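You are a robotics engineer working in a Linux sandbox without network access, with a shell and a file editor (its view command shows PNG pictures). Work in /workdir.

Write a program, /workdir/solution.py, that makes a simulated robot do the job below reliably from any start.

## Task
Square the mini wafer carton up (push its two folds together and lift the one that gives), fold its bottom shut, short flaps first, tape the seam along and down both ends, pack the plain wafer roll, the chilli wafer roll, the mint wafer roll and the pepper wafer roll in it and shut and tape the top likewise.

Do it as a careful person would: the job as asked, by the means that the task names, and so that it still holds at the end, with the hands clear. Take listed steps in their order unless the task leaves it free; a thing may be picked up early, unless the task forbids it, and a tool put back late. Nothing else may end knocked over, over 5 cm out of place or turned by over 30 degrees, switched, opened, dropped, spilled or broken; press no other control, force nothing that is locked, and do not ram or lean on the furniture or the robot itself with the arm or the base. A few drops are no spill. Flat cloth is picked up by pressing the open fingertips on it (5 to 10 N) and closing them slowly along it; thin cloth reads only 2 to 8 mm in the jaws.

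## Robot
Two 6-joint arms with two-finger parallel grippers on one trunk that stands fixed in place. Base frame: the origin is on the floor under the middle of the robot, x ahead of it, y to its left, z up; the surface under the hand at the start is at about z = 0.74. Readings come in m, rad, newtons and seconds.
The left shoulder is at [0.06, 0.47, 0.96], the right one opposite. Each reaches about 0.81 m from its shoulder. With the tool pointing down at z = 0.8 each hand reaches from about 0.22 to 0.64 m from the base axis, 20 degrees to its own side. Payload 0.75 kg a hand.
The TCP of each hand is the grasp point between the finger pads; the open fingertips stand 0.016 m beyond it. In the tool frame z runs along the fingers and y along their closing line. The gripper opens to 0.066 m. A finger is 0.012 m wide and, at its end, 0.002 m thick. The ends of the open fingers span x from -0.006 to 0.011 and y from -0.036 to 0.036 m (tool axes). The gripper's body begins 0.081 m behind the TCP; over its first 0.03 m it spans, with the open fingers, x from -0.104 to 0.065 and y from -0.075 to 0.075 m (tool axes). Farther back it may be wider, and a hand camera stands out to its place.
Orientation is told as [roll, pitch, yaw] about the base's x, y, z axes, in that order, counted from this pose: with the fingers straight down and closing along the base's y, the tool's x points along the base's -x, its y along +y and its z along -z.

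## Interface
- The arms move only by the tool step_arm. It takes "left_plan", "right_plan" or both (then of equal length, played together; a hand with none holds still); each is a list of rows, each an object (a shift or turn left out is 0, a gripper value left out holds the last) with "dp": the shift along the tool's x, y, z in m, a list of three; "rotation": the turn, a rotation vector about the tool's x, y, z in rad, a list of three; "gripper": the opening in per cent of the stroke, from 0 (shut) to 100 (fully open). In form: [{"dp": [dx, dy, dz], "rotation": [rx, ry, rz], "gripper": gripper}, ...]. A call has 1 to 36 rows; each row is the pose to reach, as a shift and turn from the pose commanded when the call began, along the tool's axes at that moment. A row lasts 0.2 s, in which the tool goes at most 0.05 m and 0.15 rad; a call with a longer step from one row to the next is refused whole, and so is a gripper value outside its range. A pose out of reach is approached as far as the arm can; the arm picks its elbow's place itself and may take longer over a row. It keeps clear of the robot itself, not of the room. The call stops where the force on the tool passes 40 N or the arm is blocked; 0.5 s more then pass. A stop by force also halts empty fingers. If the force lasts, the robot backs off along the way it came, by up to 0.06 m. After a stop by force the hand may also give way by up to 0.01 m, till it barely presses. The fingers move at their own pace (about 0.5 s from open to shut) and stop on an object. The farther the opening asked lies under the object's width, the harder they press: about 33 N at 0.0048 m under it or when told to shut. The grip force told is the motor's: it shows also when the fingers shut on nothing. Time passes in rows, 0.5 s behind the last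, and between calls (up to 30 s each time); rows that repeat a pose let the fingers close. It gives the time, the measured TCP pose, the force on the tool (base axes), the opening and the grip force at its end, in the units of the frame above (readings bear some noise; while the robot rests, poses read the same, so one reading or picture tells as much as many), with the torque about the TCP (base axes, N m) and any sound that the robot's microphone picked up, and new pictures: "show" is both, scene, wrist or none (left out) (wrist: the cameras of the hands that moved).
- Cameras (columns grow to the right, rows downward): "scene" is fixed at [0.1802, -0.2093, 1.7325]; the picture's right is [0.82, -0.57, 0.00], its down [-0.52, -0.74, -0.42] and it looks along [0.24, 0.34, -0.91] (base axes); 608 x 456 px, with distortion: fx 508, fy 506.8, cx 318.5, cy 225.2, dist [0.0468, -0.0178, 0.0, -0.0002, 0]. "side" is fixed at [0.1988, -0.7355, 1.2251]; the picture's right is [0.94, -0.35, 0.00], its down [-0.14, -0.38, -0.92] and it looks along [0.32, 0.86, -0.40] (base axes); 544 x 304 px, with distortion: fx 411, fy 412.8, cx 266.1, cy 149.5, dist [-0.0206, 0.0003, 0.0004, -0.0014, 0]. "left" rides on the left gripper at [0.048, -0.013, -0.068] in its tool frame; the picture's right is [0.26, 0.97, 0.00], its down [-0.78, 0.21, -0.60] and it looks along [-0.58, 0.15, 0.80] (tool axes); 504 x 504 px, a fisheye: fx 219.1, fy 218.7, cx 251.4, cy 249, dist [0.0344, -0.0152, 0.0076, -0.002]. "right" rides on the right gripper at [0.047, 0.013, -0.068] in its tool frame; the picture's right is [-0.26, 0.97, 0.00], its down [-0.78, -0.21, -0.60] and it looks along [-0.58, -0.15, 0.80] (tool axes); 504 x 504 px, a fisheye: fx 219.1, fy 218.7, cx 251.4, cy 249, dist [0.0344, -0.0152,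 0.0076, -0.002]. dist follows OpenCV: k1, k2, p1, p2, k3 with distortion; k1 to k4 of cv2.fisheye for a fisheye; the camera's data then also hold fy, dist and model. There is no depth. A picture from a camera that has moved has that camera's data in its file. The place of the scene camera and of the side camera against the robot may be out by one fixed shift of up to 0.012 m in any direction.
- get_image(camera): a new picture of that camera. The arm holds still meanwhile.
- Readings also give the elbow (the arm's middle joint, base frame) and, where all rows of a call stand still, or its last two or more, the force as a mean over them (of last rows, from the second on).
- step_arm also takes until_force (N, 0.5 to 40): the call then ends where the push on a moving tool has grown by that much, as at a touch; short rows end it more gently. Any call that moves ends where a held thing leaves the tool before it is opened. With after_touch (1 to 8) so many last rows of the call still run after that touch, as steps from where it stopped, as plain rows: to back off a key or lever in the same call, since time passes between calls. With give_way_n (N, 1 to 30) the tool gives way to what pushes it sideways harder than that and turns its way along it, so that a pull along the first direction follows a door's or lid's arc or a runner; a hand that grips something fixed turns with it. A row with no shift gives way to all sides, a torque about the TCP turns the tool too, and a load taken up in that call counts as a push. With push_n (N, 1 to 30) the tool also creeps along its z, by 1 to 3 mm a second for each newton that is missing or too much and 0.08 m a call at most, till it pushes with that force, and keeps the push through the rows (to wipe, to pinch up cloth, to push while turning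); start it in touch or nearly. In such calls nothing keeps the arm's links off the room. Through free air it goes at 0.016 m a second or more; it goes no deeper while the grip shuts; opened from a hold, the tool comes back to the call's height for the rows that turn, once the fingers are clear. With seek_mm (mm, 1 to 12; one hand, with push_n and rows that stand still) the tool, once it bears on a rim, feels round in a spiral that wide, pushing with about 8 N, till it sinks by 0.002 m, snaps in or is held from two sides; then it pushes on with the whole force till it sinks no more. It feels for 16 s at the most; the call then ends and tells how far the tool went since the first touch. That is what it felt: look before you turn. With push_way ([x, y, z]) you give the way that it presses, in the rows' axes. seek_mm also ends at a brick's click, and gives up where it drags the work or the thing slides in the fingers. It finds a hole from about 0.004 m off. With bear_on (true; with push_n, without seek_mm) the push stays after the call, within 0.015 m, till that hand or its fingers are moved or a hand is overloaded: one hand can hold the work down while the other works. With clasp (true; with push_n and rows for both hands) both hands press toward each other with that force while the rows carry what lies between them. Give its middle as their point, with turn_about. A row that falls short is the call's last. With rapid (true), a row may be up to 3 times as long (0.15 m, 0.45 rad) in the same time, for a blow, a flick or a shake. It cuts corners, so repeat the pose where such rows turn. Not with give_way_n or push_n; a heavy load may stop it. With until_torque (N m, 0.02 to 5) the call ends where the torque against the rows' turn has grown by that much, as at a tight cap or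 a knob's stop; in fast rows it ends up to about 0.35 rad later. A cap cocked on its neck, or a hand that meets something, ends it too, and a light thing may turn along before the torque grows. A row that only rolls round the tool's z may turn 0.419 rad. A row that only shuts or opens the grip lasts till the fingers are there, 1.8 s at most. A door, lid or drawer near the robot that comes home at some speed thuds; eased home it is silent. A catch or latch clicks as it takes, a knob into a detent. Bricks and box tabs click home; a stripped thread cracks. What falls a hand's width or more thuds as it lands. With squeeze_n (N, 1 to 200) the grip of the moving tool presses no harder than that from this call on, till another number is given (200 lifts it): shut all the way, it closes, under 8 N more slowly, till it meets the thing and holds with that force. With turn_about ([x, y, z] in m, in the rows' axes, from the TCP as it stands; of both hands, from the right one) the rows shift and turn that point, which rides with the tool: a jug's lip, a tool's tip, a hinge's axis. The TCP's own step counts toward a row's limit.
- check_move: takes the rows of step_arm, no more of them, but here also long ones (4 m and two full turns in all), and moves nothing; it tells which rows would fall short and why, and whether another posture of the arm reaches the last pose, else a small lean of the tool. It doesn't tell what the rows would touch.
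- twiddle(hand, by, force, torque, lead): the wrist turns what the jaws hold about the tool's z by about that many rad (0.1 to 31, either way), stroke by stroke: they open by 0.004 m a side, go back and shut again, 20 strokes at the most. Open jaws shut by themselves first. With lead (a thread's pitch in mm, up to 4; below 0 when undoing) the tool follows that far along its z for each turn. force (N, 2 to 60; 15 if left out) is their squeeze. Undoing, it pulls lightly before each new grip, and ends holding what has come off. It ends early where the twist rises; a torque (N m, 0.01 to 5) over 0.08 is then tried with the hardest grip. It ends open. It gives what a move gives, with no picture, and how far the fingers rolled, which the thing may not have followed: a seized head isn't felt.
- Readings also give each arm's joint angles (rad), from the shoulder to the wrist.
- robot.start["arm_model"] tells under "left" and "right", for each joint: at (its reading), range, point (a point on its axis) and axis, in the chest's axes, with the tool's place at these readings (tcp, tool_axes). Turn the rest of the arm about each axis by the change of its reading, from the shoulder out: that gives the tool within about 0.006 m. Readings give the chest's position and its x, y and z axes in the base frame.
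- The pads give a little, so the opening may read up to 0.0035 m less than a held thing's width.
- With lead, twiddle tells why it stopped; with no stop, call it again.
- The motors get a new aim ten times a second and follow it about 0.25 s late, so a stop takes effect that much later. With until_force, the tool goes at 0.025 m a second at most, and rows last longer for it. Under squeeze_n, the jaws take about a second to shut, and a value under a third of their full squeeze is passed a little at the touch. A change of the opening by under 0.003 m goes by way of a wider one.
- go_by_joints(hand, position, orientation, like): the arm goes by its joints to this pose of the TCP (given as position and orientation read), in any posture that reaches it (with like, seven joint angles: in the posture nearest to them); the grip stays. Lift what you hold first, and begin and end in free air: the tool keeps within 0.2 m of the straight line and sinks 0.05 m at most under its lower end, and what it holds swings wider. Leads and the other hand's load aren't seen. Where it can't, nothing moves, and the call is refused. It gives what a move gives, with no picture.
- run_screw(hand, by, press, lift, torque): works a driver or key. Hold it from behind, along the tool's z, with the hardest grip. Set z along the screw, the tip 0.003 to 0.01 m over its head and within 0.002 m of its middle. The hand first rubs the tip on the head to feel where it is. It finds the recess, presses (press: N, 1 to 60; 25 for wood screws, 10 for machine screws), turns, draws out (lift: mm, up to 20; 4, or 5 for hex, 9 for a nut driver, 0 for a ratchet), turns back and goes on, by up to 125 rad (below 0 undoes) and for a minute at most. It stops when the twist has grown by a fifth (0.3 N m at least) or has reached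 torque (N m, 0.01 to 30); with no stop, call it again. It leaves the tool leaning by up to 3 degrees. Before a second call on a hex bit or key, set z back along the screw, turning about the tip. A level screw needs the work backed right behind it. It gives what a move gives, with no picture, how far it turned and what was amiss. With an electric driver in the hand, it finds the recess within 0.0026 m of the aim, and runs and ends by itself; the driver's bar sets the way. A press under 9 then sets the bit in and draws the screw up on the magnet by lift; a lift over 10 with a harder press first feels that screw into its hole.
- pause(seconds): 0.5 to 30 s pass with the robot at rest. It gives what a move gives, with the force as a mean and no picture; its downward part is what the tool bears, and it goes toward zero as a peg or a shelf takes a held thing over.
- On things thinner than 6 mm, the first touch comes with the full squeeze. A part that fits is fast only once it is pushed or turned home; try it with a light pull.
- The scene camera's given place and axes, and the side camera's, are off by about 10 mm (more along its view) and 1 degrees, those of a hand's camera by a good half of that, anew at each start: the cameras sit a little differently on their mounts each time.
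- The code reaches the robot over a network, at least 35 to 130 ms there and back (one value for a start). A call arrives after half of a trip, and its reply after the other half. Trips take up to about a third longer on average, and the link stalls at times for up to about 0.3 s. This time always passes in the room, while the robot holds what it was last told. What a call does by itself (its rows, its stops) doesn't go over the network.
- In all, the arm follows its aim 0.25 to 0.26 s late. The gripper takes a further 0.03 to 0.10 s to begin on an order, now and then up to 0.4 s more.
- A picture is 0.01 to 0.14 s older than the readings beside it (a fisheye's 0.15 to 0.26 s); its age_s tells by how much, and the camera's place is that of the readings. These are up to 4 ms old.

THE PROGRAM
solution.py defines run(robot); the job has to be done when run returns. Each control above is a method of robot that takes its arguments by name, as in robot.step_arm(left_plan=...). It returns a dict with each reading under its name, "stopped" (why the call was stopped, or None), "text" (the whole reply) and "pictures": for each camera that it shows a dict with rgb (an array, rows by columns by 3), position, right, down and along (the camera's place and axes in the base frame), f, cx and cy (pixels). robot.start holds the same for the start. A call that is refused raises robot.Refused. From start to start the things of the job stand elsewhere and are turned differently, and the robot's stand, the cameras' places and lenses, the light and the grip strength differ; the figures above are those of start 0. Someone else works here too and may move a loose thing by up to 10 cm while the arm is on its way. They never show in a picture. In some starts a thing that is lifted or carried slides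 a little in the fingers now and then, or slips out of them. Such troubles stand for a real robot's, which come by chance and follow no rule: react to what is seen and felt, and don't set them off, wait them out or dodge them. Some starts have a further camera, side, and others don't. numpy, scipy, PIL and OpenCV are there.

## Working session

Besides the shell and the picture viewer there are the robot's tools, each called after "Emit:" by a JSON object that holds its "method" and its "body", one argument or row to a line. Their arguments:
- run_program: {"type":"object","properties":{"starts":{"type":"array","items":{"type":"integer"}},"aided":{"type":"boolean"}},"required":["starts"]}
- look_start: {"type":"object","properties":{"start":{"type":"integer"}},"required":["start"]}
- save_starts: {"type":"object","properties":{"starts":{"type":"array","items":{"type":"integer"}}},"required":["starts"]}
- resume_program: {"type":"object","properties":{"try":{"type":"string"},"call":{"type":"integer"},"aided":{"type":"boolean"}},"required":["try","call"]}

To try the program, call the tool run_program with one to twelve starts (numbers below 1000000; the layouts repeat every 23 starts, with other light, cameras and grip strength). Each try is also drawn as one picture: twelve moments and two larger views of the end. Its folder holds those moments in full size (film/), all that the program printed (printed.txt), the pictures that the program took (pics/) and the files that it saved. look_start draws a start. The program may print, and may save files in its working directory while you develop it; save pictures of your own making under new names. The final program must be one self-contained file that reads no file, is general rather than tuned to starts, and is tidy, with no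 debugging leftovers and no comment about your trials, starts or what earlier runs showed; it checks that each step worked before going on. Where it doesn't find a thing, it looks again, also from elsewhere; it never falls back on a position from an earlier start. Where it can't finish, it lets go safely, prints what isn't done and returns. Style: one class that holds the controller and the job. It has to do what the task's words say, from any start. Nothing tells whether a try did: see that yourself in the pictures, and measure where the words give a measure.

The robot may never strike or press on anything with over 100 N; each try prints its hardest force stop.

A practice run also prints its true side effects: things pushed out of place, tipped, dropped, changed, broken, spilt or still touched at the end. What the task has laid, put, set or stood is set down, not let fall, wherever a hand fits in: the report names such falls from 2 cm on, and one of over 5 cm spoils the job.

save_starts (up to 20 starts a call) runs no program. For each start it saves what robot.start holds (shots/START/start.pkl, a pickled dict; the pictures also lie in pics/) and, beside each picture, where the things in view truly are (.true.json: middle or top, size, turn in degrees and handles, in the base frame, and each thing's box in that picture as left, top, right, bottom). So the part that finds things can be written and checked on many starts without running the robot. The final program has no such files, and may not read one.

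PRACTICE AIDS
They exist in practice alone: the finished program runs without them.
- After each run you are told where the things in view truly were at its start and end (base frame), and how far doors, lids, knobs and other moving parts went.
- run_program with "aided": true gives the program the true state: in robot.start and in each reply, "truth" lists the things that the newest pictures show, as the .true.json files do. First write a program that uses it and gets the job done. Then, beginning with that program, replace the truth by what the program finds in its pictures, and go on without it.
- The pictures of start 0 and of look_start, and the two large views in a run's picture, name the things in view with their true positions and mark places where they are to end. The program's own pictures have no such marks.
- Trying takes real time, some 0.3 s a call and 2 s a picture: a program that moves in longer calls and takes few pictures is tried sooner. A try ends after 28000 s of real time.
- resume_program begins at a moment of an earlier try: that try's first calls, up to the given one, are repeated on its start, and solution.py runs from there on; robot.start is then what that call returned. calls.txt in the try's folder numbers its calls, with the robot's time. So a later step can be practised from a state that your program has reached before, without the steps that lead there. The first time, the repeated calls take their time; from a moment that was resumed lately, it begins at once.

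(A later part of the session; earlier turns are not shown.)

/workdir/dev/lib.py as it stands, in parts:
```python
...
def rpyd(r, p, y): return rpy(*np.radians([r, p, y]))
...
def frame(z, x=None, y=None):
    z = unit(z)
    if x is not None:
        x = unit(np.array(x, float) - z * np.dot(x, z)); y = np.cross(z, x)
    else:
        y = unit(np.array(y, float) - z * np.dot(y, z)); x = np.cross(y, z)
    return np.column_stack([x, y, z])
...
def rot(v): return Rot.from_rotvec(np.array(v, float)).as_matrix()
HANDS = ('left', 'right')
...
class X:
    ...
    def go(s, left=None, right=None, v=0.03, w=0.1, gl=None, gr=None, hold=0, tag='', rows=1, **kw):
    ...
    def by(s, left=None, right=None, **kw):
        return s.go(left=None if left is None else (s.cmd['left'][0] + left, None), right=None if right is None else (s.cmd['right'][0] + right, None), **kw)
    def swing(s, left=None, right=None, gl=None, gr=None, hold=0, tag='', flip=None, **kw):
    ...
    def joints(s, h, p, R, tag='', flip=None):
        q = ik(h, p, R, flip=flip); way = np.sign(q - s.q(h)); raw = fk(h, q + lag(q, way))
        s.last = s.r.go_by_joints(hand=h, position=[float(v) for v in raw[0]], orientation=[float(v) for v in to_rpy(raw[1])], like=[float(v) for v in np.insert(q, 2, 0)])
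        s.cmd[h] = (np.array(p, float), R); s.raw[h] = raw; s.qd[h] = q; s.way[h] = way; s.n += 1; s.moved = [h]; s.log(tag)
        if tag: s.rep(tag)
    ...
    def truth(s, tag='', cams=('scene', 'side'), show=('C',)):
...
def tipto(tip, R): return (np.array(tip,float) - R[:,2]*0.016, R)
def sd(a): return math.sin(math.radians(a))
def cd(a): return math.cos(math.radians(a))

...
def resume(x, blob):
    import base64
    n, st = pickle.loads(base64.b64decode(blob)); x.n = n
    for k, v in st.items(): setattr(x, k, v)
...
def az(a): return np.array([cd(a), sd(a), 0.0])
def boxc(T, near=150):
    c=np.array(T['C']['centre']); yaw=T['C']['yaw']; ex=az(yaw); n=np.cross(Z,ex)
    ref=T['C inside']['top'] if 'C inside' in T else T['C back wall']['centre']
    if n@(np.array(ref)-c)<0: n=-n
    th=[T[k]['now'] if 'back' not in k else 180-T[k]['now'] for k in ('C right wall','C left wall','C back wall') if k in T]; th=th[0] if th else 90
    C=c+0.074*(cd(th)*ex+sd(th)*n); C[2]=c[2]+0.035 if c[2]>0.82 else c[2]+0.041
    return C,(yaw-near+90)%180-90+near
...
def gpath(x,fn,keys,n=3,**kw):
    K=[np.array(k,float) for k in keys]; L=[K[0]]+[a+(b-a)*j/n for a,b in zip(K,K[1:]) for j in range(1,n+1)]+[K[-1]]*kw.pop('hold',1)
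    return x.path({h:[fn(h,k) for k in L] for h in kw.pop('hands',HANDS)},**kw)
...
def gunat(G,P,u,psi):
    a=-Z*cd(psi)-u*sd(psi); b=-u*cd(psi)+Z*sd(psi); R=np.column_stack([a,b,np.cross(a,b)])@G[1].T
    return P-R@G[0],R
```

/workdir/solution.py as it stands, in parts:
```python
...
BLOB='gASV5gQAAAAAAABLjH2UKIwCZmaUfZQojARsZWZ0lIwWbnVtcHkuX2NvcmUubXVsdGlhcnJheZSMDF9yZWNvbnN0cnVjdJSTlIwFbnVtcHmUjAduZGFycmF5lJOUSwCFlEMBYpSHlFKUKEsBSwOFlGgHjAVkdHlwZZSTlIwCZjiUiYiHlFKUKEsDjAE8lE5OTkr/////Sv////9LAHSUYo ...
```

View /workdir/tmp/a.png

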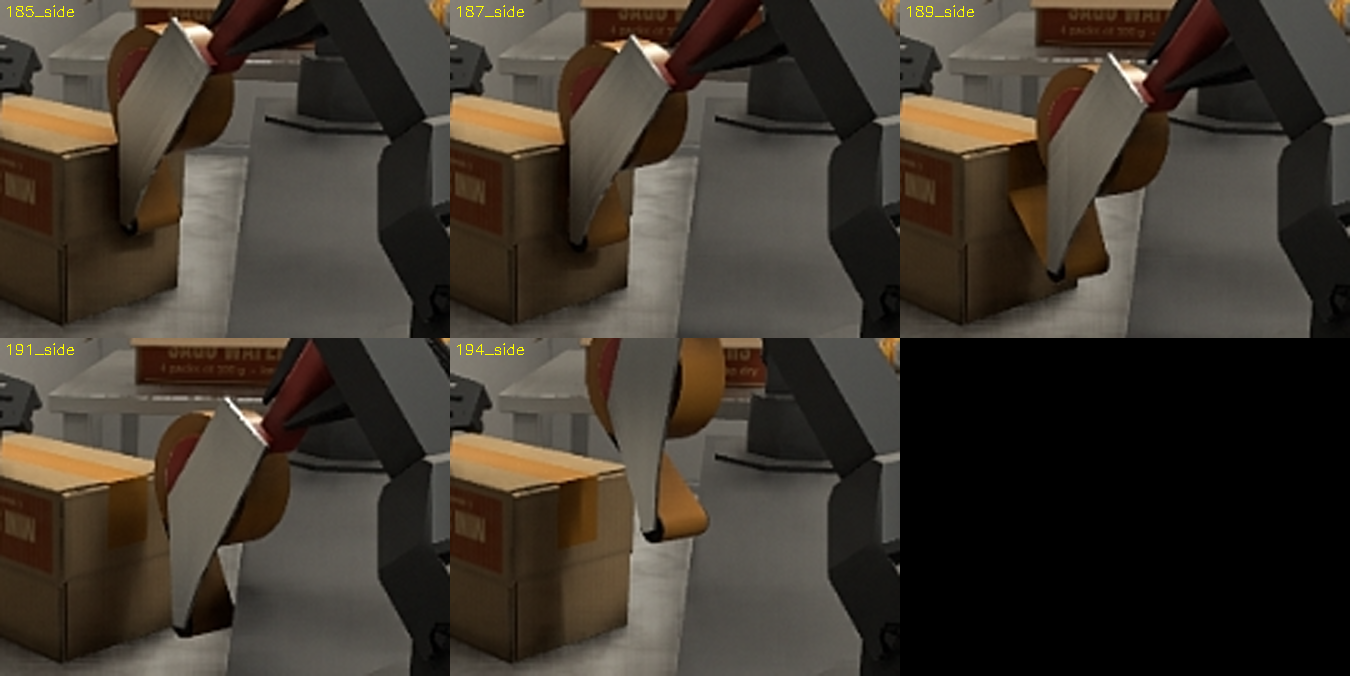

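```bash
cd /workdir; cat > dev/e1.py <<'EOF'
def run(robot):
    x = X(robot); resume(x,BLOB); mock=x.r.__class__.__name__=='Mock'
    C,a=np.array([0.375,-0.085,0.8965]),142; u=az(a); r=0.015; W=Z*3.4; w=az(a-90)
    G=(np.array([0.1354,0.0276,0.1509]),np.array([[0.6268,-0.0018,0.7792],[-0.0028,-1,0],[0.7791,-0.0022,-0.6268]]))
    g=lambda s,z,psi: gunat(G,C+u*s+Z*z,u,psi)
    x.by(left=[0.0,0.05,0.08],fl=[0,0,0],ramp=1); x.by(left=[0.0,0.12,0.05])
    x.go(right=[g(0.19,0.06,15),g(0.05,0.10,10),g(-0.17,0.08,0)],v=0.03)
    H=np.array([0.295,-0.409,0.769]); Gp=H+0.04*az(10)+[-0.004,0,0]; RG=rpyd(0,0,184)
    arc=lambda t:(Gp+az(4)*0.2*(1-cd(t))+Z*0.2*sd(t),RG)
    x.swing(right=(arc(50)[0]+Z*0.08,RG))
    x.go(right=arc(50),v=0.015); 
    x.go(right=[arc(t) for t in (40,30,20,10)]+[(Gp-Z*0.003,RG)],v=0.012,fr=[0,0,0],hold=1)
    x.go(gr=70,hold=2); x.by(right=[0,0,0.22],gr=0)
    C0,a0=C,142; C1,a1=np.array([0.40,-0.04,0.8965]),86
    OFF={'left':np.array([0.005,0.004,0.002]),'right':np.array([-0.004,0,0])}
    def f(h,k):
        t,gap,z=k; C=C0+(C1-C0)*t; a=a0+(a1-a0)*t; sg=1 if h=='left' else -1
        at=(134-44*t) if h=='left' else (114-24*t)
        return tipto(C+OFF[h]+sg*az(a)*(0.124+gap)+Z*z,frame(-sg*az(at)*sd(27)-Z*cd(27),x=-Z if h=='left' else Z))+(0,)
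    for h in HANDS: x.joints(h,*f(h,[0,0.03,0.09])[:2])
    gpath(x,f,[[0,0.03,0.09],[0,0.025,-0.03],[0,-0.002,-0.03]],n=5)
    gpath(x,f,[[0,-0.002,-0.03],[1,-0.002,-0.03]],n=16)
    gpath(x,f,[[1,-0.002,-0.03],[1,0.03,-0.025]],n=4); T=x.truth()
    C,a=boxc(T,90); print(C,a)
    if mock: C,a=C1,90
    C[2]=0.74; u=az(a); OFF['left']=np.array([0.01,0.008,0.004])
    def f(h,k):
        el,roll,gap,z=k; sg=1 if h=='left' else -1
        R=rot(u*math.radians(roll))@frame(-sg*u,x=Z); R=rot(np.cross(Z,-sg*u)*math.radians(el))@R
        return tipto(C+OFF[h]+sg*u*(0.1236+gap)+Z*z,R)+(0,)
    z0=0.1565-0.062; r0=float(os.environ.get('R0',-90)); r1=float(os.environ.get('R1',90))
    for h in HANDS: x.joints(h,*f(h,[40,r0,0.05,z0+0.03])[:2])
    gpath(x,f,[[40,r0,0.05,z0+0.03],[35,r0,0.02,z0],[35,r0,0.001,z0]],n=5)
    gpath(x,f,[[35,r0,0.001,z0]]*2,fl=-u*10,fr=u*10,tag='clasp')
    gpath(x,f,[[35,r0,0.001,z0],[12,r0,0.001,0.16]],n=6,tag='lift'); x.truth(cams=('side',))
    for k in range(3):
        gpath(x,f,[[12,r0+(r1-r0)*k/3,0.001,0.16],[12,r0+(r1-r0)*(k+1)/3,0.001,0.16]],n=10,tag=f'roll{k}'); x.truth(cams=('side',))
EOF
python3 dev/mk.py dev/e1.py 59 148; R0=90 R1=-90 python3 dev/mk.py dev/e1.py 59 148;  R0=90 R1=270 python3 dev/mk.py dev/e1.py 59 148; R0=0 R1=180 python3 dev/mk.py dev/e1.py 59 148; R0=0 R1=-180 python3 dev/mk.py dev/e1.py 59 148
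```

```text
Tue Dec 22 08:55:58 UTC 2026
/workdir/runs/059_start15 148 147 away None
DRY FAIL KeyError('C') 24
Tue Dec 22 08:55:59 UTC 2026
/workdir/runs/059_start15 148 147 away None
DRY FAIL KeyError('C') 24
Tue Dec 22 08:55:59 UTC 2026
/workdir/runs/059_start15 148 147 away None
DRY FAIL KeyError('C') 24
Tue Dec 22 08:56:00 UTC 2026
/workdir/runs/059_start15 148 147 away None
DRY FAIL KeyError('C') 24
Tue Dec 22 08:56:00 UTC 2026
/workdir/runs/059_start15 148 147 away None
DRY FAIL KeyError('C') 24
```

```bash
cd /workdir && cat dev/lib.py && cat dev/e1.py && cat dev/mk.py
```

```text
import math, time, json, pickle, os
import numpy as np, cv2
from scipy.spatial.transform import Rotation as Rot, Slerp
np.set_printoptions(precision=4, suppress=True, linewidth=160)
R0 = np.diag([-1.0, 1.0, -1.0])
def rpy(r, p, y): return Rot.from_euler('xyz', [r, p, y]).as_matrix() @ R0
def rpyd(r, p, y): return rpy(*np.radians([r, p, y]))
def to_rpy(R): return Rot.from_matrix(R @ R0.T).as_euler('xyz')
def unit(v): v = np.array(v, float); return v / np.linalg.norm(v)
def frame(z, x=None, y=None):
    z = unit(z)
    if x is not None:
        x = unit(np.array(x, float) - z * np.dot(x, z)); y = np.cross(z, x)
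    else:
        y = unit(np.array(y, float) - z * np.dot(y, z)); x = np.cross(y, z)
    return np.column_stack([x, y, z])
def rv(R): return Rot.from_matrix(R).as_rotvec()
def rot(v): return Rot.from_rotvec(np.array(v, float)).as_matrix()
HANDS = ('left', 'right')

UP, FORE, HANDLEN, BEND = 0.3059, 0.3, 0.1997, 0.1974
QLO = np.array([-3.054, -1.815, 0.035, -3.054, -1.832, -3.054]); QHI = np.array([3.054, 1.221, 3.106, 3.054, 2.199, 3.054])
SH = np.array([0.06, -0.47, 0.96]); MIR = np.diag([1.0, -1.0, 1.0])
def Rz(a): c, s = math.cos(a), math.sin(a); return np.array([[c, -s, 0], [s, c, 0], [0, 0, 1.0]])
def Ry(a): c, s = math.cos(a), math.sin(a); return np.array([[c, 0, s], [0, 1.0, 0], [-s, 0, c]])
def Rx(a): c, s = math.cos(a), math.sin(a); return np.array([[1.0, 0, 0], [0, c, -s], [0, s, c]])
def fk(h, q, full=False):
    el = SH + Rz(q[0]) @ Ry(q[1] + BEND)[:, 2] * UP
    F = Rz(q[0]) @ Ry(q[1] + q[2]); w = el + F[:, 2] * FORE
    R = F @ Rz(q[3]) @ Ry(q[4]) @ Rz(q[5]); p = w + R[:, 2] * HANDLEN
    if h == 'left': p, R, el, w = MIR @ p, MIR @ R @ MIR, MIR @ el, MIR @ w
    return (p, R, el, w) if full else (p, R)
def ik(h, p, R, near=None, flip=None):
    p = np.array(p, float)
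    if h == 'left': p, R = MIR @ p, MIR @ R @ MIR
    w = p - R[:, 2] * HANDLEN - SH; d = np.linalg.norm(w)
    c = (d * d - UP * UP - FORE * FORE) / (2 * UP * FORE)
    if c > 1: return None
    e = math.acos(c); q0 = math.atan2(w[1], w[0])
    a = math.atan2(math.hypot(w[0], w[1]), w[2]) - math.atan2(FORE * math.sin(e), UP + FORE * c)
    W = (Rz(q0) @ Ry(a + e)).T @ R
    q4 = math.acos(np.clip(W[2, 2], -1, 1)); q3 = math.atan2(W[1, 2], W[0, 2]); q5 = math.atan2(W[2, 1], -W[2, 0])
    wrap = lambda v: (v + math.pi) % (2 * math.pi) - math.pi
    S = [np.array([q0, a - BEND, e + BEND, q3, q4, q5]), np.array([q0, a - BEND, e + BEND, wrap(q3 + math.pi), -q4, wrap(q5 + math.pi)])]
    if near is None: return S[1 if flip else 0]
    for q in S: q[3:] = near[3:] + wrap(q[3:] - near[3:])
    return min(S, key=lambda q: np.abs(q - near).sum())
def margin(q): return -1 if q is None else min((q - QLO).min(), (QHI - q).min())
def jac(h, q):
    p, R = fk(h, q); J = np.zeros((6, 6))
    for j in range(6):
        d = np.zeros(6); d[j] = 1e-5; p2, R2 = fk(h, q + d); J[:3, j] = (p2 - p) / 1e-5; J[3:, j] = rv(R2 @ R.T) / 1e-5
    return J
def lag(q, way):
    g = UP * math.sin(q[1] + BEND) + 0.6 * FORE * math.sin(q[1] + q[2]) + 0.01
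    up = np.array([3.2, 1.2 - 14 * g, 3.4, 3, 3.5, 3.3]); dn = np.array([-2.9, -15 - 82 * g, -13.6, -3, -3.7, -3.3])
    return ((up + dn) / 2 + way * (up - dn) / 2) / 1000
KJ=np.array([150,230,220,55,75,10.0])
class X:
    strict = True
    def __init__(s, robot):
        s.r = robot; s.last = robot.start; s.n = 0; s.moved = HANDS
        s.raw = {h: s.meas(h) for h in HANDS}; s.cmd = dict(s.raw)
        s.ff = {h: np.zeros(3) for h in HANDS}; s.qd = {h: s.q(h) for h in HANDS}; s.way = {h: np.zeros(6) for h in HANDS}
    def save(s): return {k: getattr(s, k) for k in ('raw', 'cmd', 'qd', 'way')}
    def mark(s, name): pickle.dump((s.n, s.save()), open(f'mark_{name}.pkl', 'wb')); print('MARK', name, s.n)
    def meas(s, h): return np.array(s.last[h + '_position']), rpy(*s.last[h + '_orientation'])
    def q(s, h): return np.delete(np.array(s.last[h + '_joint angles']), 2)
    def sync(s, h):
        s.raw[h] = s.meas(h); s.cmd[h] = s.meas(h); s.qd[h] = s.q(h); s.ff[h] = np.zeros(3)
    def rep(s, tag='', hands=None):
        L = s.last; o = f"#{s.n} {tag}" + (f" STOP={L['stopped'][:90]}" if L['stopped'] else '')
        for h in hands or s.moved:
            p, R = s.meas(h); cp, cR = s.cmd[h]
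            f = lambda v, k: ','.join(f'{a:.{k}f}' for a in v)
            o += f" |{h[0]} {f(p*1000,0)} e={f((p-cp)*1000,0)} eR={f(np.degrees(rv(R@cR.T)),0)} F={f(L.get(h+'_mean force', L[h+'_wrist_force']),0)} g={L[h+'_finger_gap']*1000:.1f}/{L[h+'_finger_force']:.0f}"
        extra = [l for l in L['text'].split('\n') if l and not l.startswith(('left_', 'right_', 'chest', 'time', 'left joints', 'right joints', 'stops so far', 'stopped'))]
        if extra: o += '\n   T: ' + ' | '.join(extra)[:400]
        print(o)
    def log(s, tag):
        L = s.last
        with open('log.jsonl', 'a') as f:
            f.write(json.dumps({'n': s.n, 'tag': tag, 't': L['time'], 'stop': L['stopped'], **{h: {'q': s.q(h).tolist(), 'qd': s.qd[h].tolist(), 'way': s.way[h].tolist(), 'ff': s.ff[h].tolist(), 'raw': [s.raw[h][0].tolist(), s.raw[h][1].tolist()], 'F': L[h + '_wrist_force'], 'M': L[h + '_moment'], 'g': L[h + '_finger_gap'], 'gf': L[h + '_finger_force']} for h in HANDS}}) + '\n')
    def path(s, paths, tag='', fl=None, fr=None, ramp=None, **kw):
        F0 = dict(s.ff); F1 = {h: F0[h] if f is None else np.array(f, float) for h, f in (('left', fl), ('right', fr))}; s.ff = dict(F1)
        n = max(len(v) for v in paths.values()); s.moved = list(paths); rows = []
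        st = {h: (s.raw[h], s.cmd[h], s.qd[h], s.way[h], None) for h in paths}
        for k in range(n):
            nx = {}; m = 1
            for h, P in paths.items():
                e = P[min(k, len(P) - 1)]; q0 = st[h][2]; q = ik(h, e[0], e[1], q0)
                if margin(q) < 0 or np.abs(q - q0).max() > 0.7:
                    raise RuntimeError(f'reach {tag} {h} row {k}/{n} p={e[0]} q={q} from {q0}')
                way = np.clip(st[h][3] + (q - q0) / 0.002, -1, 1); f = F0[h] + (F1[h] - F0[h]) * min(1, (k + 1) / (ramp or n)); raw = fk(h, q + lag(q, way) + (jac(h, q)[:3].T @ f / KJ if f.any() else 0))
                nx[h] = (raw, (np.array(e[0]), e[1]), q, way, e[2] if len(e) > 2 else None)
                m = max(m, math.ceil(np.linalg.norm(raw[0] - st[h][0][0]) / 0.049), math.ceil(np.linalg.norm(rv(raw[1] @ st[h][0][1].T)) / 0.147))
            sub = {h: s.line(st[h][0], nx[h][0], m) for h in paths}
            for j in range(m): rows.append({h: (sub[h][j],) + nx[h][1:] for h in paths})
            st = nx
        for a in range(0, len(rows), 36):
            args = {}; chunk = rows[a:a + 36]
            for h in paths:
                p0, Ra = s.raw[h]; out = []
                for r in chunk:
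                    (p, R), g = r[h][0], r[h][4]
                    row = {'dp': [float(v) for v in Ra.T @ (p - p0)], 'rotation': [float(v) for v in rv(Ra.T @ R)]}
                    if g is not None: row['gripper'] = float(g)
                    out.append(row)
                args[h + '_plan'] = out; s.raw[h], s.cmd[h], s.qd[h], s.way[h] = chunk[-1][h][:4]
            s.last = s.r.step_arm(**args, **kw); s.n += 1
            if s.last['stopped']:
                s.rep(tag)
                for h in paths: s.sync(h)
                s.log(tag)
                return s.last
        s.log(tag)
        if tag: s.rep(tag)
        elif 'heard' in s.last['text']: print(f'#{s.n}', [l for l in s.last['text'].split('\n') if 'heard' in l])
        return s.last
    def line(s, a, b, n):
        w = rv(b[1] @ a[1].T)
        return [(a[0] + (b[0] - a[0]) * k / n, rot(w * k / n) @ a[1]) for k in range(1, n + 1)]
    def go(s, left=None, right=None, v=0.03, w=0.1, gl=None, gr=None, hold=0, tag='', rows=1, **kw):
        T = {}
        for h, t, g in (('left', left, gl), ('right', right, gr)):
            if t is None and g is None: continue
            if t is None: t = (None, None)
            if isinstance(t, tuple): t = [t]
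            cur = s.cmd[h]; L = []
            for e in t:
                cur = (cur[0] if e[0] is None else np.array(e[0], float), cur[1] if e[1] is None else e[1]); L.append(cur)
            T[h] = L
        m = max(len(L) for L in T.values()); P = {h: [] for h in T}; cur = {h: s.cmd[h] for h in T}
        for k in range(m):
            nx = {h: L[min(k, len(L) - 1)] for h, L in T.items()}
            n = max(max(rows, math.ceil(np.linalg.norm(nx[h][0] - cur[h][0]) / v - 1e-6), math.ceil(np.linalg.norm(rv(nx[h][1] @ cur[h][1].T)) / w)) for h in T)
            for h in T: P[h] += s.line(cur[h], nx[h], n)
            cur = nx
        for h, g in (('left', gl), ('right', gr)):
            if h in P: P[h] = [(p, R, g) for p, R in P[h] + [P[h][-1]] * hold]
        kw.setdefault('ramp', max(1, max(len(v) for v in P.values()) - hold))
        return s.path(P, tag=tag, **kw)
    def by(s, left=None, right=None, **kw):
        return s.go(left=None if left is None else (s.cmd['left'][0] + left, None), right=None if right is None else (s.cmd['right'][0] + right, None), **kw)
    def swing(s, left=None, right=None, gl=None, gr=None, hold=0, tag='', flip=None, **kw):
        Q = {}
        for h, t in (('left', left), ('right', right)):
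            if t is None: continue
            b = ik(h, t[0], t[1], flip=flip)
            if margin(b) < 0: raise RuntimeError(f'reach {tag} {h} {b}')
            Q[h] = (s.qd[h], b)
        n = 2
        while True:
            P = {h: [fk(h, a + (b - a) * k / n) for k in range(n + 1)] for h, (a, b) in Q.items()}
            if all(np.linalg.norm(u[0] - v[0]) < 0.045 and np.linalg.norm(rv(u[1].T @ v[1])) < 0.14 for L in P.values() for u, v in zip(L, L[1:])) and max(np.abs(a - b).max() for a, b in Q.values()) / n < 0.25: break
            n += 1
        G = {'left': gl, 'right': gr}
        return s.path({h: [(p, R, G[h]) for p, R in L[1:] + [L[-1]] * hold] for h, L in P.items()}, tag=tag, **kw)
    def joints(s, h, p, R, tag='', flip=None):
        q = ik(h, p, R, flip=flip); way = np.sign(q - s.q(h)); raw = fk(h, q + lag(q, way))
        s.last = s.r.go_by_joints(hand=h, position=[float(v) for v in raw[0]], orientation=[float(v) for v in to_rpy(raw[1])], like=[float(v) for v in np.insert(q, 2, 0)])
        s.cmd[h] = (np.array(p, float), R); s.raw[h] = raw; s.qd[h] = q; s.way[h] = way; s.n += 1; s.moved = [h]; s.log(tag)
        if tag: s.rep(tag)
    def pic(s, *cams):
        out = {}
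        for c in cams:
            r = s.r.get_image(camera=c); s.n += 1; out[c] = r['pictures'][c]; s.img = r
        return out
    def truth(s, tag='', cams=('scene', 'side'), show=('C',)):
        T = {}
        for c in cams:
            r = s.r.get_image(camera=c); s.n += 1
            L = r.get('truth', []); L = L['things'] if isinstance(L, dict) else L
            for t in L: T[t['name'].replace('mini wafer carton', 'C')] = t
        s.T = T
        a = lambda n: f"{T[n]['now']:g}" if n in T else '?'
        o = f"#{s.n} {tag} walls r/b/l " + '/'.join(a(f'C {w} wall') for w in ('right', 'back', 'left'))
        for e in ('bottom', 'top'): o += f" {e} f/b/l/r " + '/'.join(a(f'C {w} {e} flap') for w in ('front', 'back', 'left', 'right'))
        for n in show:
            if n in T: t = T[n]; o += f" | {n} {t.get('centre', t.get('top'))} yaw {t.get('yaw')} tilt {t.get('tilt')}"
        print(o)
        with open('truth.jsonl', 'a') as f: f.write(json.dumps({'n': s.n, 'tag': tag, 'T': T}) + '\n')
        return T

def tipto(tip, R): return (np.array(tip,float) - R[:,2]*0.016, R)
def sd(a): return math.sin(math.radians(a))
def cd(a): return math.cos(math.radians(a))

Z = np.array([0, 0, 1.0]); EX = np.array([1.0, 0, 0]); EY = np.array([0, 1.0, 0])
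def resume(x, blob):
    import base64
    n, st = pickle.loads(base64.b64decode(blob)); x.n = n
    for k, v in st.items(): setattr(x, k, v)
def gunpose(P,u,psi,ag=0.04,gam=0):
    u=unit(u); a=-Z*cd(psi)-u*sd(psi); b=-u*cd(psi)+Z*sd(psi); c=np.cross(a,b)
    return np.array(P)-(0.231-ag)*a+0.030*b,frame(-c*cd(gam)+a*sd(gam),y=b)
def guntruth(x,cams=('right',)):
    for c in cams:
        r=x.r.get_image(camera=c); x.n+=1; L=r.get('truth',[]); L=L['things'] if isinstance(L,dict) else L
        for t in L:
            if 'tape' in t['name'] and (c==cams[0] or 'gun' not in t['name']): print('  ',c,*[v for k,v in t.items() if k not in ('box','size')], 'psi', round(-11.2-math.degrees(math.atan2(t['handles'][0][0]-t['centre'][0],t['handles'][0][2]-t['centre'][2])),1) if 'handles' in t else '')
def tool(t): return frame([0,sd(t),-cd(t)], x=[-1,0,0])
def poke(xc,y,t,g,z=0.74):
    s=np.sign(t); t=abs(t); w=g/2+0.002
    return tipto([xc,y-s*w*cd(t),z+w*sd(t)],tool(s*t))
def boxpose(T):
    c=np.array(T['C']['centre']); b=np.array(T['C back wall']['centre']); yaw=T['C']['yaw']
    return (c+b)/2,yaw
def az(a): return np.array([cd(a), sd(a), 0.0])
def boxc(T, near=150):
    c=np.array(T['C']['centre']); yaw=T['C']['yaw']; ex=az(yaw); n=np.cross(Z,ex)
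    ref=T['C inside']['top'] if 'C inside' in T else T['C back wall']['centre']
    if n@(np.array(ref)-c)<0: n=-n
    th=[T[k]['now'] if 'back' not in k else 180-T[k]['now'] for k in ('C right wall','C left wall','C back wall') if k in T]; th=th[0] if th else 90
    C=c+0.074*(cd(th)*ex+sd(th)*n); C[2]=c[2]+0.035 if c[2]>0.82 else c[2]+0.041
    return C,(yaw-near+90)%180-90+near
def endpose(C,a,side,th,tau,rho,g,tip,outer=False):
    e=az(a); w=az(a-90); X=-side*e
    w1=w*cd(tau)+Z*sd(tau); Z1=Z*cd(tau)-w*sd(tau)
    z=X*sd(th)-Z1*cd(th); up=X*cd(th)+Z1*sd(th); o=w1*cd(rho)+up*sd(rho); R=frame(z,x=up*cd(rho)-w1*sd(rho))
    P=C-X*(0.122-tip[0])+w*(0.074-tip[1])+Z*tip[2]
    return tipto(P+o*(g/2+0.001)*(-1 if outer else 1),R)
def gpath(x,fn,keys,n=3,**kw):
    K=[np.array(k,float) for k in keys]; L=[K[0]]+[a+(b-a)*j/n for a,b in zip(K,K[1:]) for j in range(1,n+1)]+[K[-1]]*kw.pop('hold',1)
    return x.path({h:[fn(h,k) for k in L] for h in kw.pop('hands',HANDS)},**kw)
def rimpose(C,a,side,th,tau,rho,g,s,u,z):
    e=az(a); w=az(a-90); X=-side*e
    w1=w*cd(tau)+Z*sd(tau); Z1=Z*cd(tau)-w*sd(tau)
    d=X*sd(th)-Z1*cd(th); up=X*cd(th)+Z1*sd(th); o=w1*cd(rho)+up*sd(rho); R=frame(d,x=up*cd(rho)-w1*sd(rho))
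    P=C-X*(0.122-s)+w*(0.074-u)+Z*(0.002+z)
    return tipto(P+d*0.036+R[:,0]*0.0108+o*(g/2+0.0117),R)
def straddle(C,a,side,flap,tau,g,s=0,u=0.05,z=0,th=67):
    return rimpose(C,a if flap>0 else a+180,side*flap,th,tau,0,g,s,u,z)+(g/0.066*100,)
def gunmeas(x,cam='side',C=None,u=None):
    r=x.r.get_image(camera=cam); x.n+=1; L=r.get('truth',[]); L=L['things'] if isinstance(L,dict) else L
    t=[t for t in L if 'gun' in t['name']][0]; p,R=x.meas('right'); H=np.array(t['handles'][0]); d=np.array(t['centre'])-H
    ex=[q for q in L if 'tape' in q['name'] and 'gun' not in q['name']]
    if ex: print(ex)
    b=-R[:,1]; a=unit(d-0.017*b); tw=0
    if u is not None:
        c=unit(np.cross(d,b)); c*=np.sign(c@np.cross(Z,u)); d=unit(d); n=np.cross(c,d); n*=np.sign(n@b); a=d*cd(10.3)-n*sd(10.3); b2=d*sd(10.3)+n*cd(10.3); tw=math.degrees(math.asin(a@b)); b=b2
    P=H+0.231*a-0.030*b
    if C is not None: print('   roller s,l,z',np.round(1000*np.array([(P-C)@u,(P-C)@np.cross(Z,u),P[2]-C[2]])),'psi %.0f lat %.0f twist %.1f'%(math.degrees(math.atan2(-a@u,-a[2])),math.degrees(math.asin(a@np.cross(Z,u))),tw),'M',x.last['right_moment'])
    return R.T@(P-p),R.T@np.column_stack([a,b,np.cross(a,b)])
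def gunat(G,P,u,psi):
    a=-Z*cd(psi)-u*sd(psi); b=-u*cd(psi)+Z*sd(psi); R=np.column_stack([a,b,np.cross(a,b)])@G[1].T
    return P-R@G[0],R
def run(robot):
    x = X(robot); resume(x,BLOB); mock=x.r.__class__.__name__=='Mock'
    C,a=np.array([0.375,-0.085,0.8965]),142; u=az(a); r=0.015; W=Z*3.4; w=az(a-90)
    G=(np.array([0.1354,0.0276,0.1509]),np.array([[0.6268,-0.0018,0.7792],[-0.0028,-1,0],[0.7791,-0.0022,-0.6268]]))
    g=lambda s,z,psi: gunat(G,C+u*s+Z*z,u,psi)
    x.by(left=[0.0,0.05,0.08],fl=[0,0,0],ramp=1); x.by(left=[0.0,0.12,0.05])
    x.go(right=[g(0.19,0.06,15),g(0.05,0.10,10),g(-0.17,0.08,0)],v=0.03)
    H=np.array([0.295,-0.409,0.769]); Gp=H+0.04*az(10)+[-0.004,0,0]; RG=rpyd(0,0,184)
    arc=lambda t:(Gp+az(4)*0.2*(1-cd(t))+Z*0.2*sd(t),RG)
    x.swing(right=(arc(50)[0]+Z*0.08,RG))
    x.go(right=arc(50),v=0.015); 
    x.go(right=[arc(t) for t in (40,30,20,10)]+[(Gp-Z*0.003,RG)],v=0.012,fr=[0,0,0],hold=1)
    x.go(gr=70,hold=2); x.by(right=[0,0,0.22],gr=0)
    C0,a0=C,142; C1,a1=np.array([0.40,-0.04,0.8965]),86
    OFF={'left':np.array([0.005,0.004,0.002]),'right':np.array([-0.004,0,0])}
    def f(h,k):
        t,gap,z=k; C=C0+(C1-C0)*t; a=a0+(a1-a0)*t; sg=1 if h=='left' else -1
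        at=(134-44*t) if h=='left' else (114-24*t)
        return tipto(C+OFF[h]+sg*az(a)*(0.124+gap)+Z*z,frame(-sg*az(at)*sd(27)-Z*cd(27),x=-Z if h=='left' else Z))+(0,)
    for h in HANDS: x.joints(h,*f(h,[0,0.03,0.09])[:2])
    gpath(x,f,[[0,0.03,0.09],[0,0.025,-0.03],[0,-0.002,-0.03]],n=5)
    gpath(x,f,[[0,-0.002,-0.03],[1,-0.002,-0.03]],n=16)
    gpath(x,f,[[1,-0.002,-0.03],[1,0.03,-0.025]],n=4); T=x.truth()
    C,a=boxc(T,90); print(C,a)
    if mock: C,a=C1,90
    C[2]=0.74; u=az(a); OFF['left']=np.array([0.01,0.008,0.004])
    def f(h,k):
        el,roll,gap,z=k; sg=1 if h=='left' else -1
        R=rot(u*math.radians(roll))@frame(-sg*u,x=Z); R=rot(np.cross(Z,-sg*u)*math.radians(el))@R
        return tipto(C+OFF[h]+sg*u*(0.1236+gap)+Z*z,R)+(0,)
    z0=0.1565-0.062; r0=float(os.environ.get('R0',-90)); r1=float(os.environ.get('R1',90))
    for h in HANDS: x.joints(h,*f(h,[40,r0,0.05,z0+0.03])[:2])
    gpath(x,f,[[40,r0,0.05,z0+0.03],[35,r0,0.02,z0],[35,r0,0.001,z0]],n=5)
    gpath(x,f,[[35,r0,0.001,z0]]*2,fl=-u*10,fr=u*10,tag='clasp')
    gpath(x,f,[[35,r0,0.001,z0],[12,r0,0.001,0.16]],n=6,tag='lift'); x.truth(cams=('side',))
    for k in range(3):
        gpath(x,f,[[12,r0+(r1-r0)*k/3,0.001,0.16],[12,r0+(r1-r0)*(k+1)/3,0.001,0.16]],n=10,tag=f'roll{k}'); x.truth(cams=('side',))
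#!/usr/bin/env python3
"""mk.py exp.py [run call]"""
import sys,json,pickle,base64,glob,subprocess,numpy as np
sys.path.insert(0,'/workdir/dev')
from lib import fk,HANDS
src=open('/workdir/dev/lib.py').read()+open(sys.argv[1]).read()
if len(sys.argv)>2:
    run=glob.glob(f'/workdir/runs/{int(sys.argv[2]):03d}_*')[0]; L=[json.loads(l) for l in open(run+'/log.jsonl')]
    n=int(sys.argv[3]); e=[e for e in L if e['n']<=n][-1]
    st={'ff':{h:np.array(e[h].get('ff',[0,0,0]),float) for h in HANDS},'raw':{h:(np.array(e[h]['raw'][0]),np.array(e[h]['raw'][1])) for h in HANDS},'cmd':{h:fk(h,np.array(e[h]['qd'])) for h in HANDS},'qd':{h:np.array(e[h]['qd']) for h in HANDS},'way':{h:np.array(e[h]['way']) for h in HANDS}}
    src+="\nBLOB='"+base64.b64encode(pickle.dumps((n,st))).decode()+"'\n"; print(run,n,e['n'],e['tag'],e['stop'])
open('/workdir/solution.py','w').write(src); compile(src,'s','exec'); subprocess.run('date')
import os,io,contextlib,traceback
import lib
class Mock:
    class Refused(Exception): pass
    def __init__(s):
        s.start=pickle.load(open('/workdir/shots/15/start.pkl','rb')); s.T=[]
        if len(sys.argv)>2 and os.path.exists(run+'/truth.jsonl'):
            D={}
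            for l in open(run+'/truth.jsonl'):
                e=json.loads(l)
                if e['n']<=n: D.update(e['T'])
            s.T=list(D.values())
        if os.environ.get('T'): exec(os.environ['T'],{'T':{t['name'].replace('mini wafer carton','C'):t for t in s.T}})
    def step_arm(s,**k): return s.start
    go_by_joints=pause=step_arm
    def get_image(s,camera): return {'pictures':s.start['pictures'],'truth':s.T}
os.chdir('/tmp'); ns={}; exec(compile(src,'solution.py','exec'),ns)
try:
    with contextlib.redirect_stdout(io.StringIO()): ns['run'](Mock())
    print('dry run ok')
except Exception as e: print('DRY FAIL',repr(e)[:300], traceback.extract_tb(e.__traceback__)[1].lineno-open('/workdir/dev/lib.py').read().count('\n'))
```

```bash
cd /workdir && ls dev runs | head -120 && cat dev/geo.py && cat dev/cam.py && cat dev/m.py
```

```text
dev:
an1.py
an2.py
cam.py
e1.py
e2.py
e_pass.py
geo.py
lib.py
m.py
mk.py
mk.sh
ov.py

runs:
003_start7
004_start15
005_start15
006_start15
007_start15
008_start15
009_start15
010_start15
010_start8
011_start12
011_start9
012_start15
013_start15
014_start15
015_start15
016_start15
017_start15
018_start15
019_start15
020_start15
021_start15
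022_start15
023_start15
024_start15
025_start15
026_start15
027_start15
028_start15
029_start15
030_start15
031_start15
032_start15
033_start15
034_start15
035_start15
036_start15
037_start15
038_start15
039_start15
040_start15
041_start15
042_start15
043_start15
044_start15
045_start15
046_start15
047_start15
048_start15
049_start15
050_start15
051_start15
052_start15
053_start15
054_start15
055_start15
056_start15
057_start15
058_start15
059_start15
import numpy as np
def boxpts(x,y,z,n=(3,3,3)):
    return np.array([[a,b,c] for a in np.linspace(*x,n[0]) for b in np.linspace(*y,n[1]) for c in np.linspace(*z,n[2])])
def finger(sg,g,n=24):
    P=[]
    for L in np.linspace(0,0.09,n):
        w=0.006+0.135*L; t=min(0.002+0.27*L,0.026)
        for a in (-w,0,w):
            for b in (0,t): P.append([a,sg*(g/2+b),0.016-L])
    return np.array(P)
RAIL=boxpts((-0.03,0.03),(-0.075,0.075),(-0.111,-0.081),(4,16,3))
D405=boxpts((-0.104,-0.03),(-0.022,0.022),(-0.125,-0.081),(8,4,4))
FISH=boxpts((0.03,0.065),(-0.026,0.026),(-0.09,-0.062),(4,4,3))
MOTOR=boxpts((-0.03,0.03),(-0.03,0.03),(-0.2,-0.111),(3,3,6))
BODY=np.vstack([RAIL,D405,FISH,MOTOR])
def hand(g): return np.vstack([finger(1,g),finger(-1,g),BODY])
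def rectdist(P,o,e1,l1,e2,l2):
    """distance of points from rectangle o+a e1+b e2, a in l1, b in l2"""
    d=P-o; a=np.clip(d@e1,*l1); b=np.clip(d@e2,*l2)
    return np.linalg.norm(d-a[:,None]*e1-b[:,None]*e2,axis=1)
import json,cv2,numpy as np
def load(f):
    c=json.load(open(f[:-4]+'.json')); c['rgb']=cv2.imread(f)[:,:,::-1].copy(); return c
def proj(c,P):
    P=np.asarray(P,float); d=P-np.array(c['position']); X=d@np.array(c['right']);Y=d@np.array(c['down']);Z=d@np.array(c['along']); k=c['dist']
    if c['model']=='fisheye':
        r=np.hypot(X,Y)+1e-12; t=np.arctan2(r,Z); t2=t*t; td=t*(1+t2*(k[0]+t2*(k[1]+t2*(k[2]+t2*k[3])))); td=np.where(t>1.5,9,td); x=X/r*td;y=Y/r*td
    else:
        x=X/Z;y=Y/Z;r2=x*x+y*y; g=1+r2*(k[0]+r2*(k[1]+r2*k[4])); x,y=x*g+2*k[2]*x*y+k[3]*(r2+2*x*x),y*g+k[2]*(r2+2*y*y)+2*k[3]*x*y
    return np.stack([c['f']*x+c['cx'],c['fy']*y+c['cy']],-1)
def ray(c,u,v):
    p=np.array([[[(u-c['cx'])/c['f'],(v-c['cy'])/c['fy']]]],float)
    if c['model']=='fisheye':
        x,y=p[0,0]; td=np.hypot(x,y)+1e-12; t=td;k=c['dist']
        for _ in range(20): t2=t*t; t=td/(1+t2*(k[0]+t2*(k[1]+t2*(k[2]+t2*k[3]))))
        d=np.array([x/td*np.sin(t),y/td*np.sin(t),np.cos(t)])
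    else:
        q=cv2.undistortPoints(p,np.eye(3),np.array(c['dist'],float))[0,0]; d=np.array([q[0],q[1],1]); d/=np.linalg.norm(d)
    return np.column_stack([c['right'],c['down'],c['along']])@d
def hit(c,u,v,z):
    d=ray(c,u,v); o=np.array(c['position']); return o+d*(z-o[2])/d[2]
def rect(c,o,eu,ev,w,h,res):
    U,V=np.meshgrid(np.arange(w),np.arange(h)); P=np.array(o)+U[...,None]*res*np.array(eu)+V[...,None]*res*np.array(ev)
    uv=proj(c,P).astype(np.float32); return cv2.remap(c['rgb'],uv[...,0],uv[...,1],cv2.INTER_CUBIC)
def top(c,x0,x1,y0,y1,z,res,grid=0.02):
    im=rect(c,[x1,y1,z],[0,-1,0],[-1,0,0],int((y1-y0)/res),int((x1-x0)/res),res)[:,:,::-1].copy()
    if grid:
        for x in np.arange(np.ceil(x0/grid)*grid,x1,grid):
            r=min(im.shape[0]-1,int((x1-x)/res)); im[r,::4]=(255,255,0); cv2.putText(im,f'{x:.2f}',(2,r-2),0,0.35,(0,255,255),1)
        for y in np.arange(np.ceil(y0/grid)*grid,y1,grid):
            r=min(im.shape[1]-1,int((y1-y)/res)); im[::4,r]=(255,255,0); cv2.putText(im,f'{y:.2f}',(r+1,10),0,0.35,(0,255,255),1)
    return im
#!/usr/bin/env python3
"""m.py out cols scale file[:x0,y0,x1,y1] ..."""
import sys,cv2,numpy as np,os
out,cols,sc=sys.argv[1],int(sys.argv[2]),float(sys.argv[3]); ims=[]
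for a in sys.argv[4:]:
    f,_,c=a.partition(':'); im=cv2.imread(f)
    if c: x0,y0,x1,y1=map(int,c.split(',')); im=im[y0:y1,x0:x1]
    im=cv2.resize(im,None,fx=sc,fy=sc,interpolation=cv2.INTER_CUBIC if sc>1 else cv2.INTER_AREA)
    cv2.putText(im,os.path.basename(f)[:-4],(4,16),0,0.5,(0,255,255),1); ims.append(im)
h=max(i.shape[0] for i in ims);w=max(i.shape[1] for i in ims); rows=(len(ims)+cols-1)//cols
M=np.zeros((rows*h,cols*w,3),np.uint8)
for k,i in enumerate(ims): M[(k//cols)*h:(k//cols)*h+i.shape[0],(k%cols)*w:(k%cols)*w+i.shape[1]]=i
cv2.imwrite(out,M)
```

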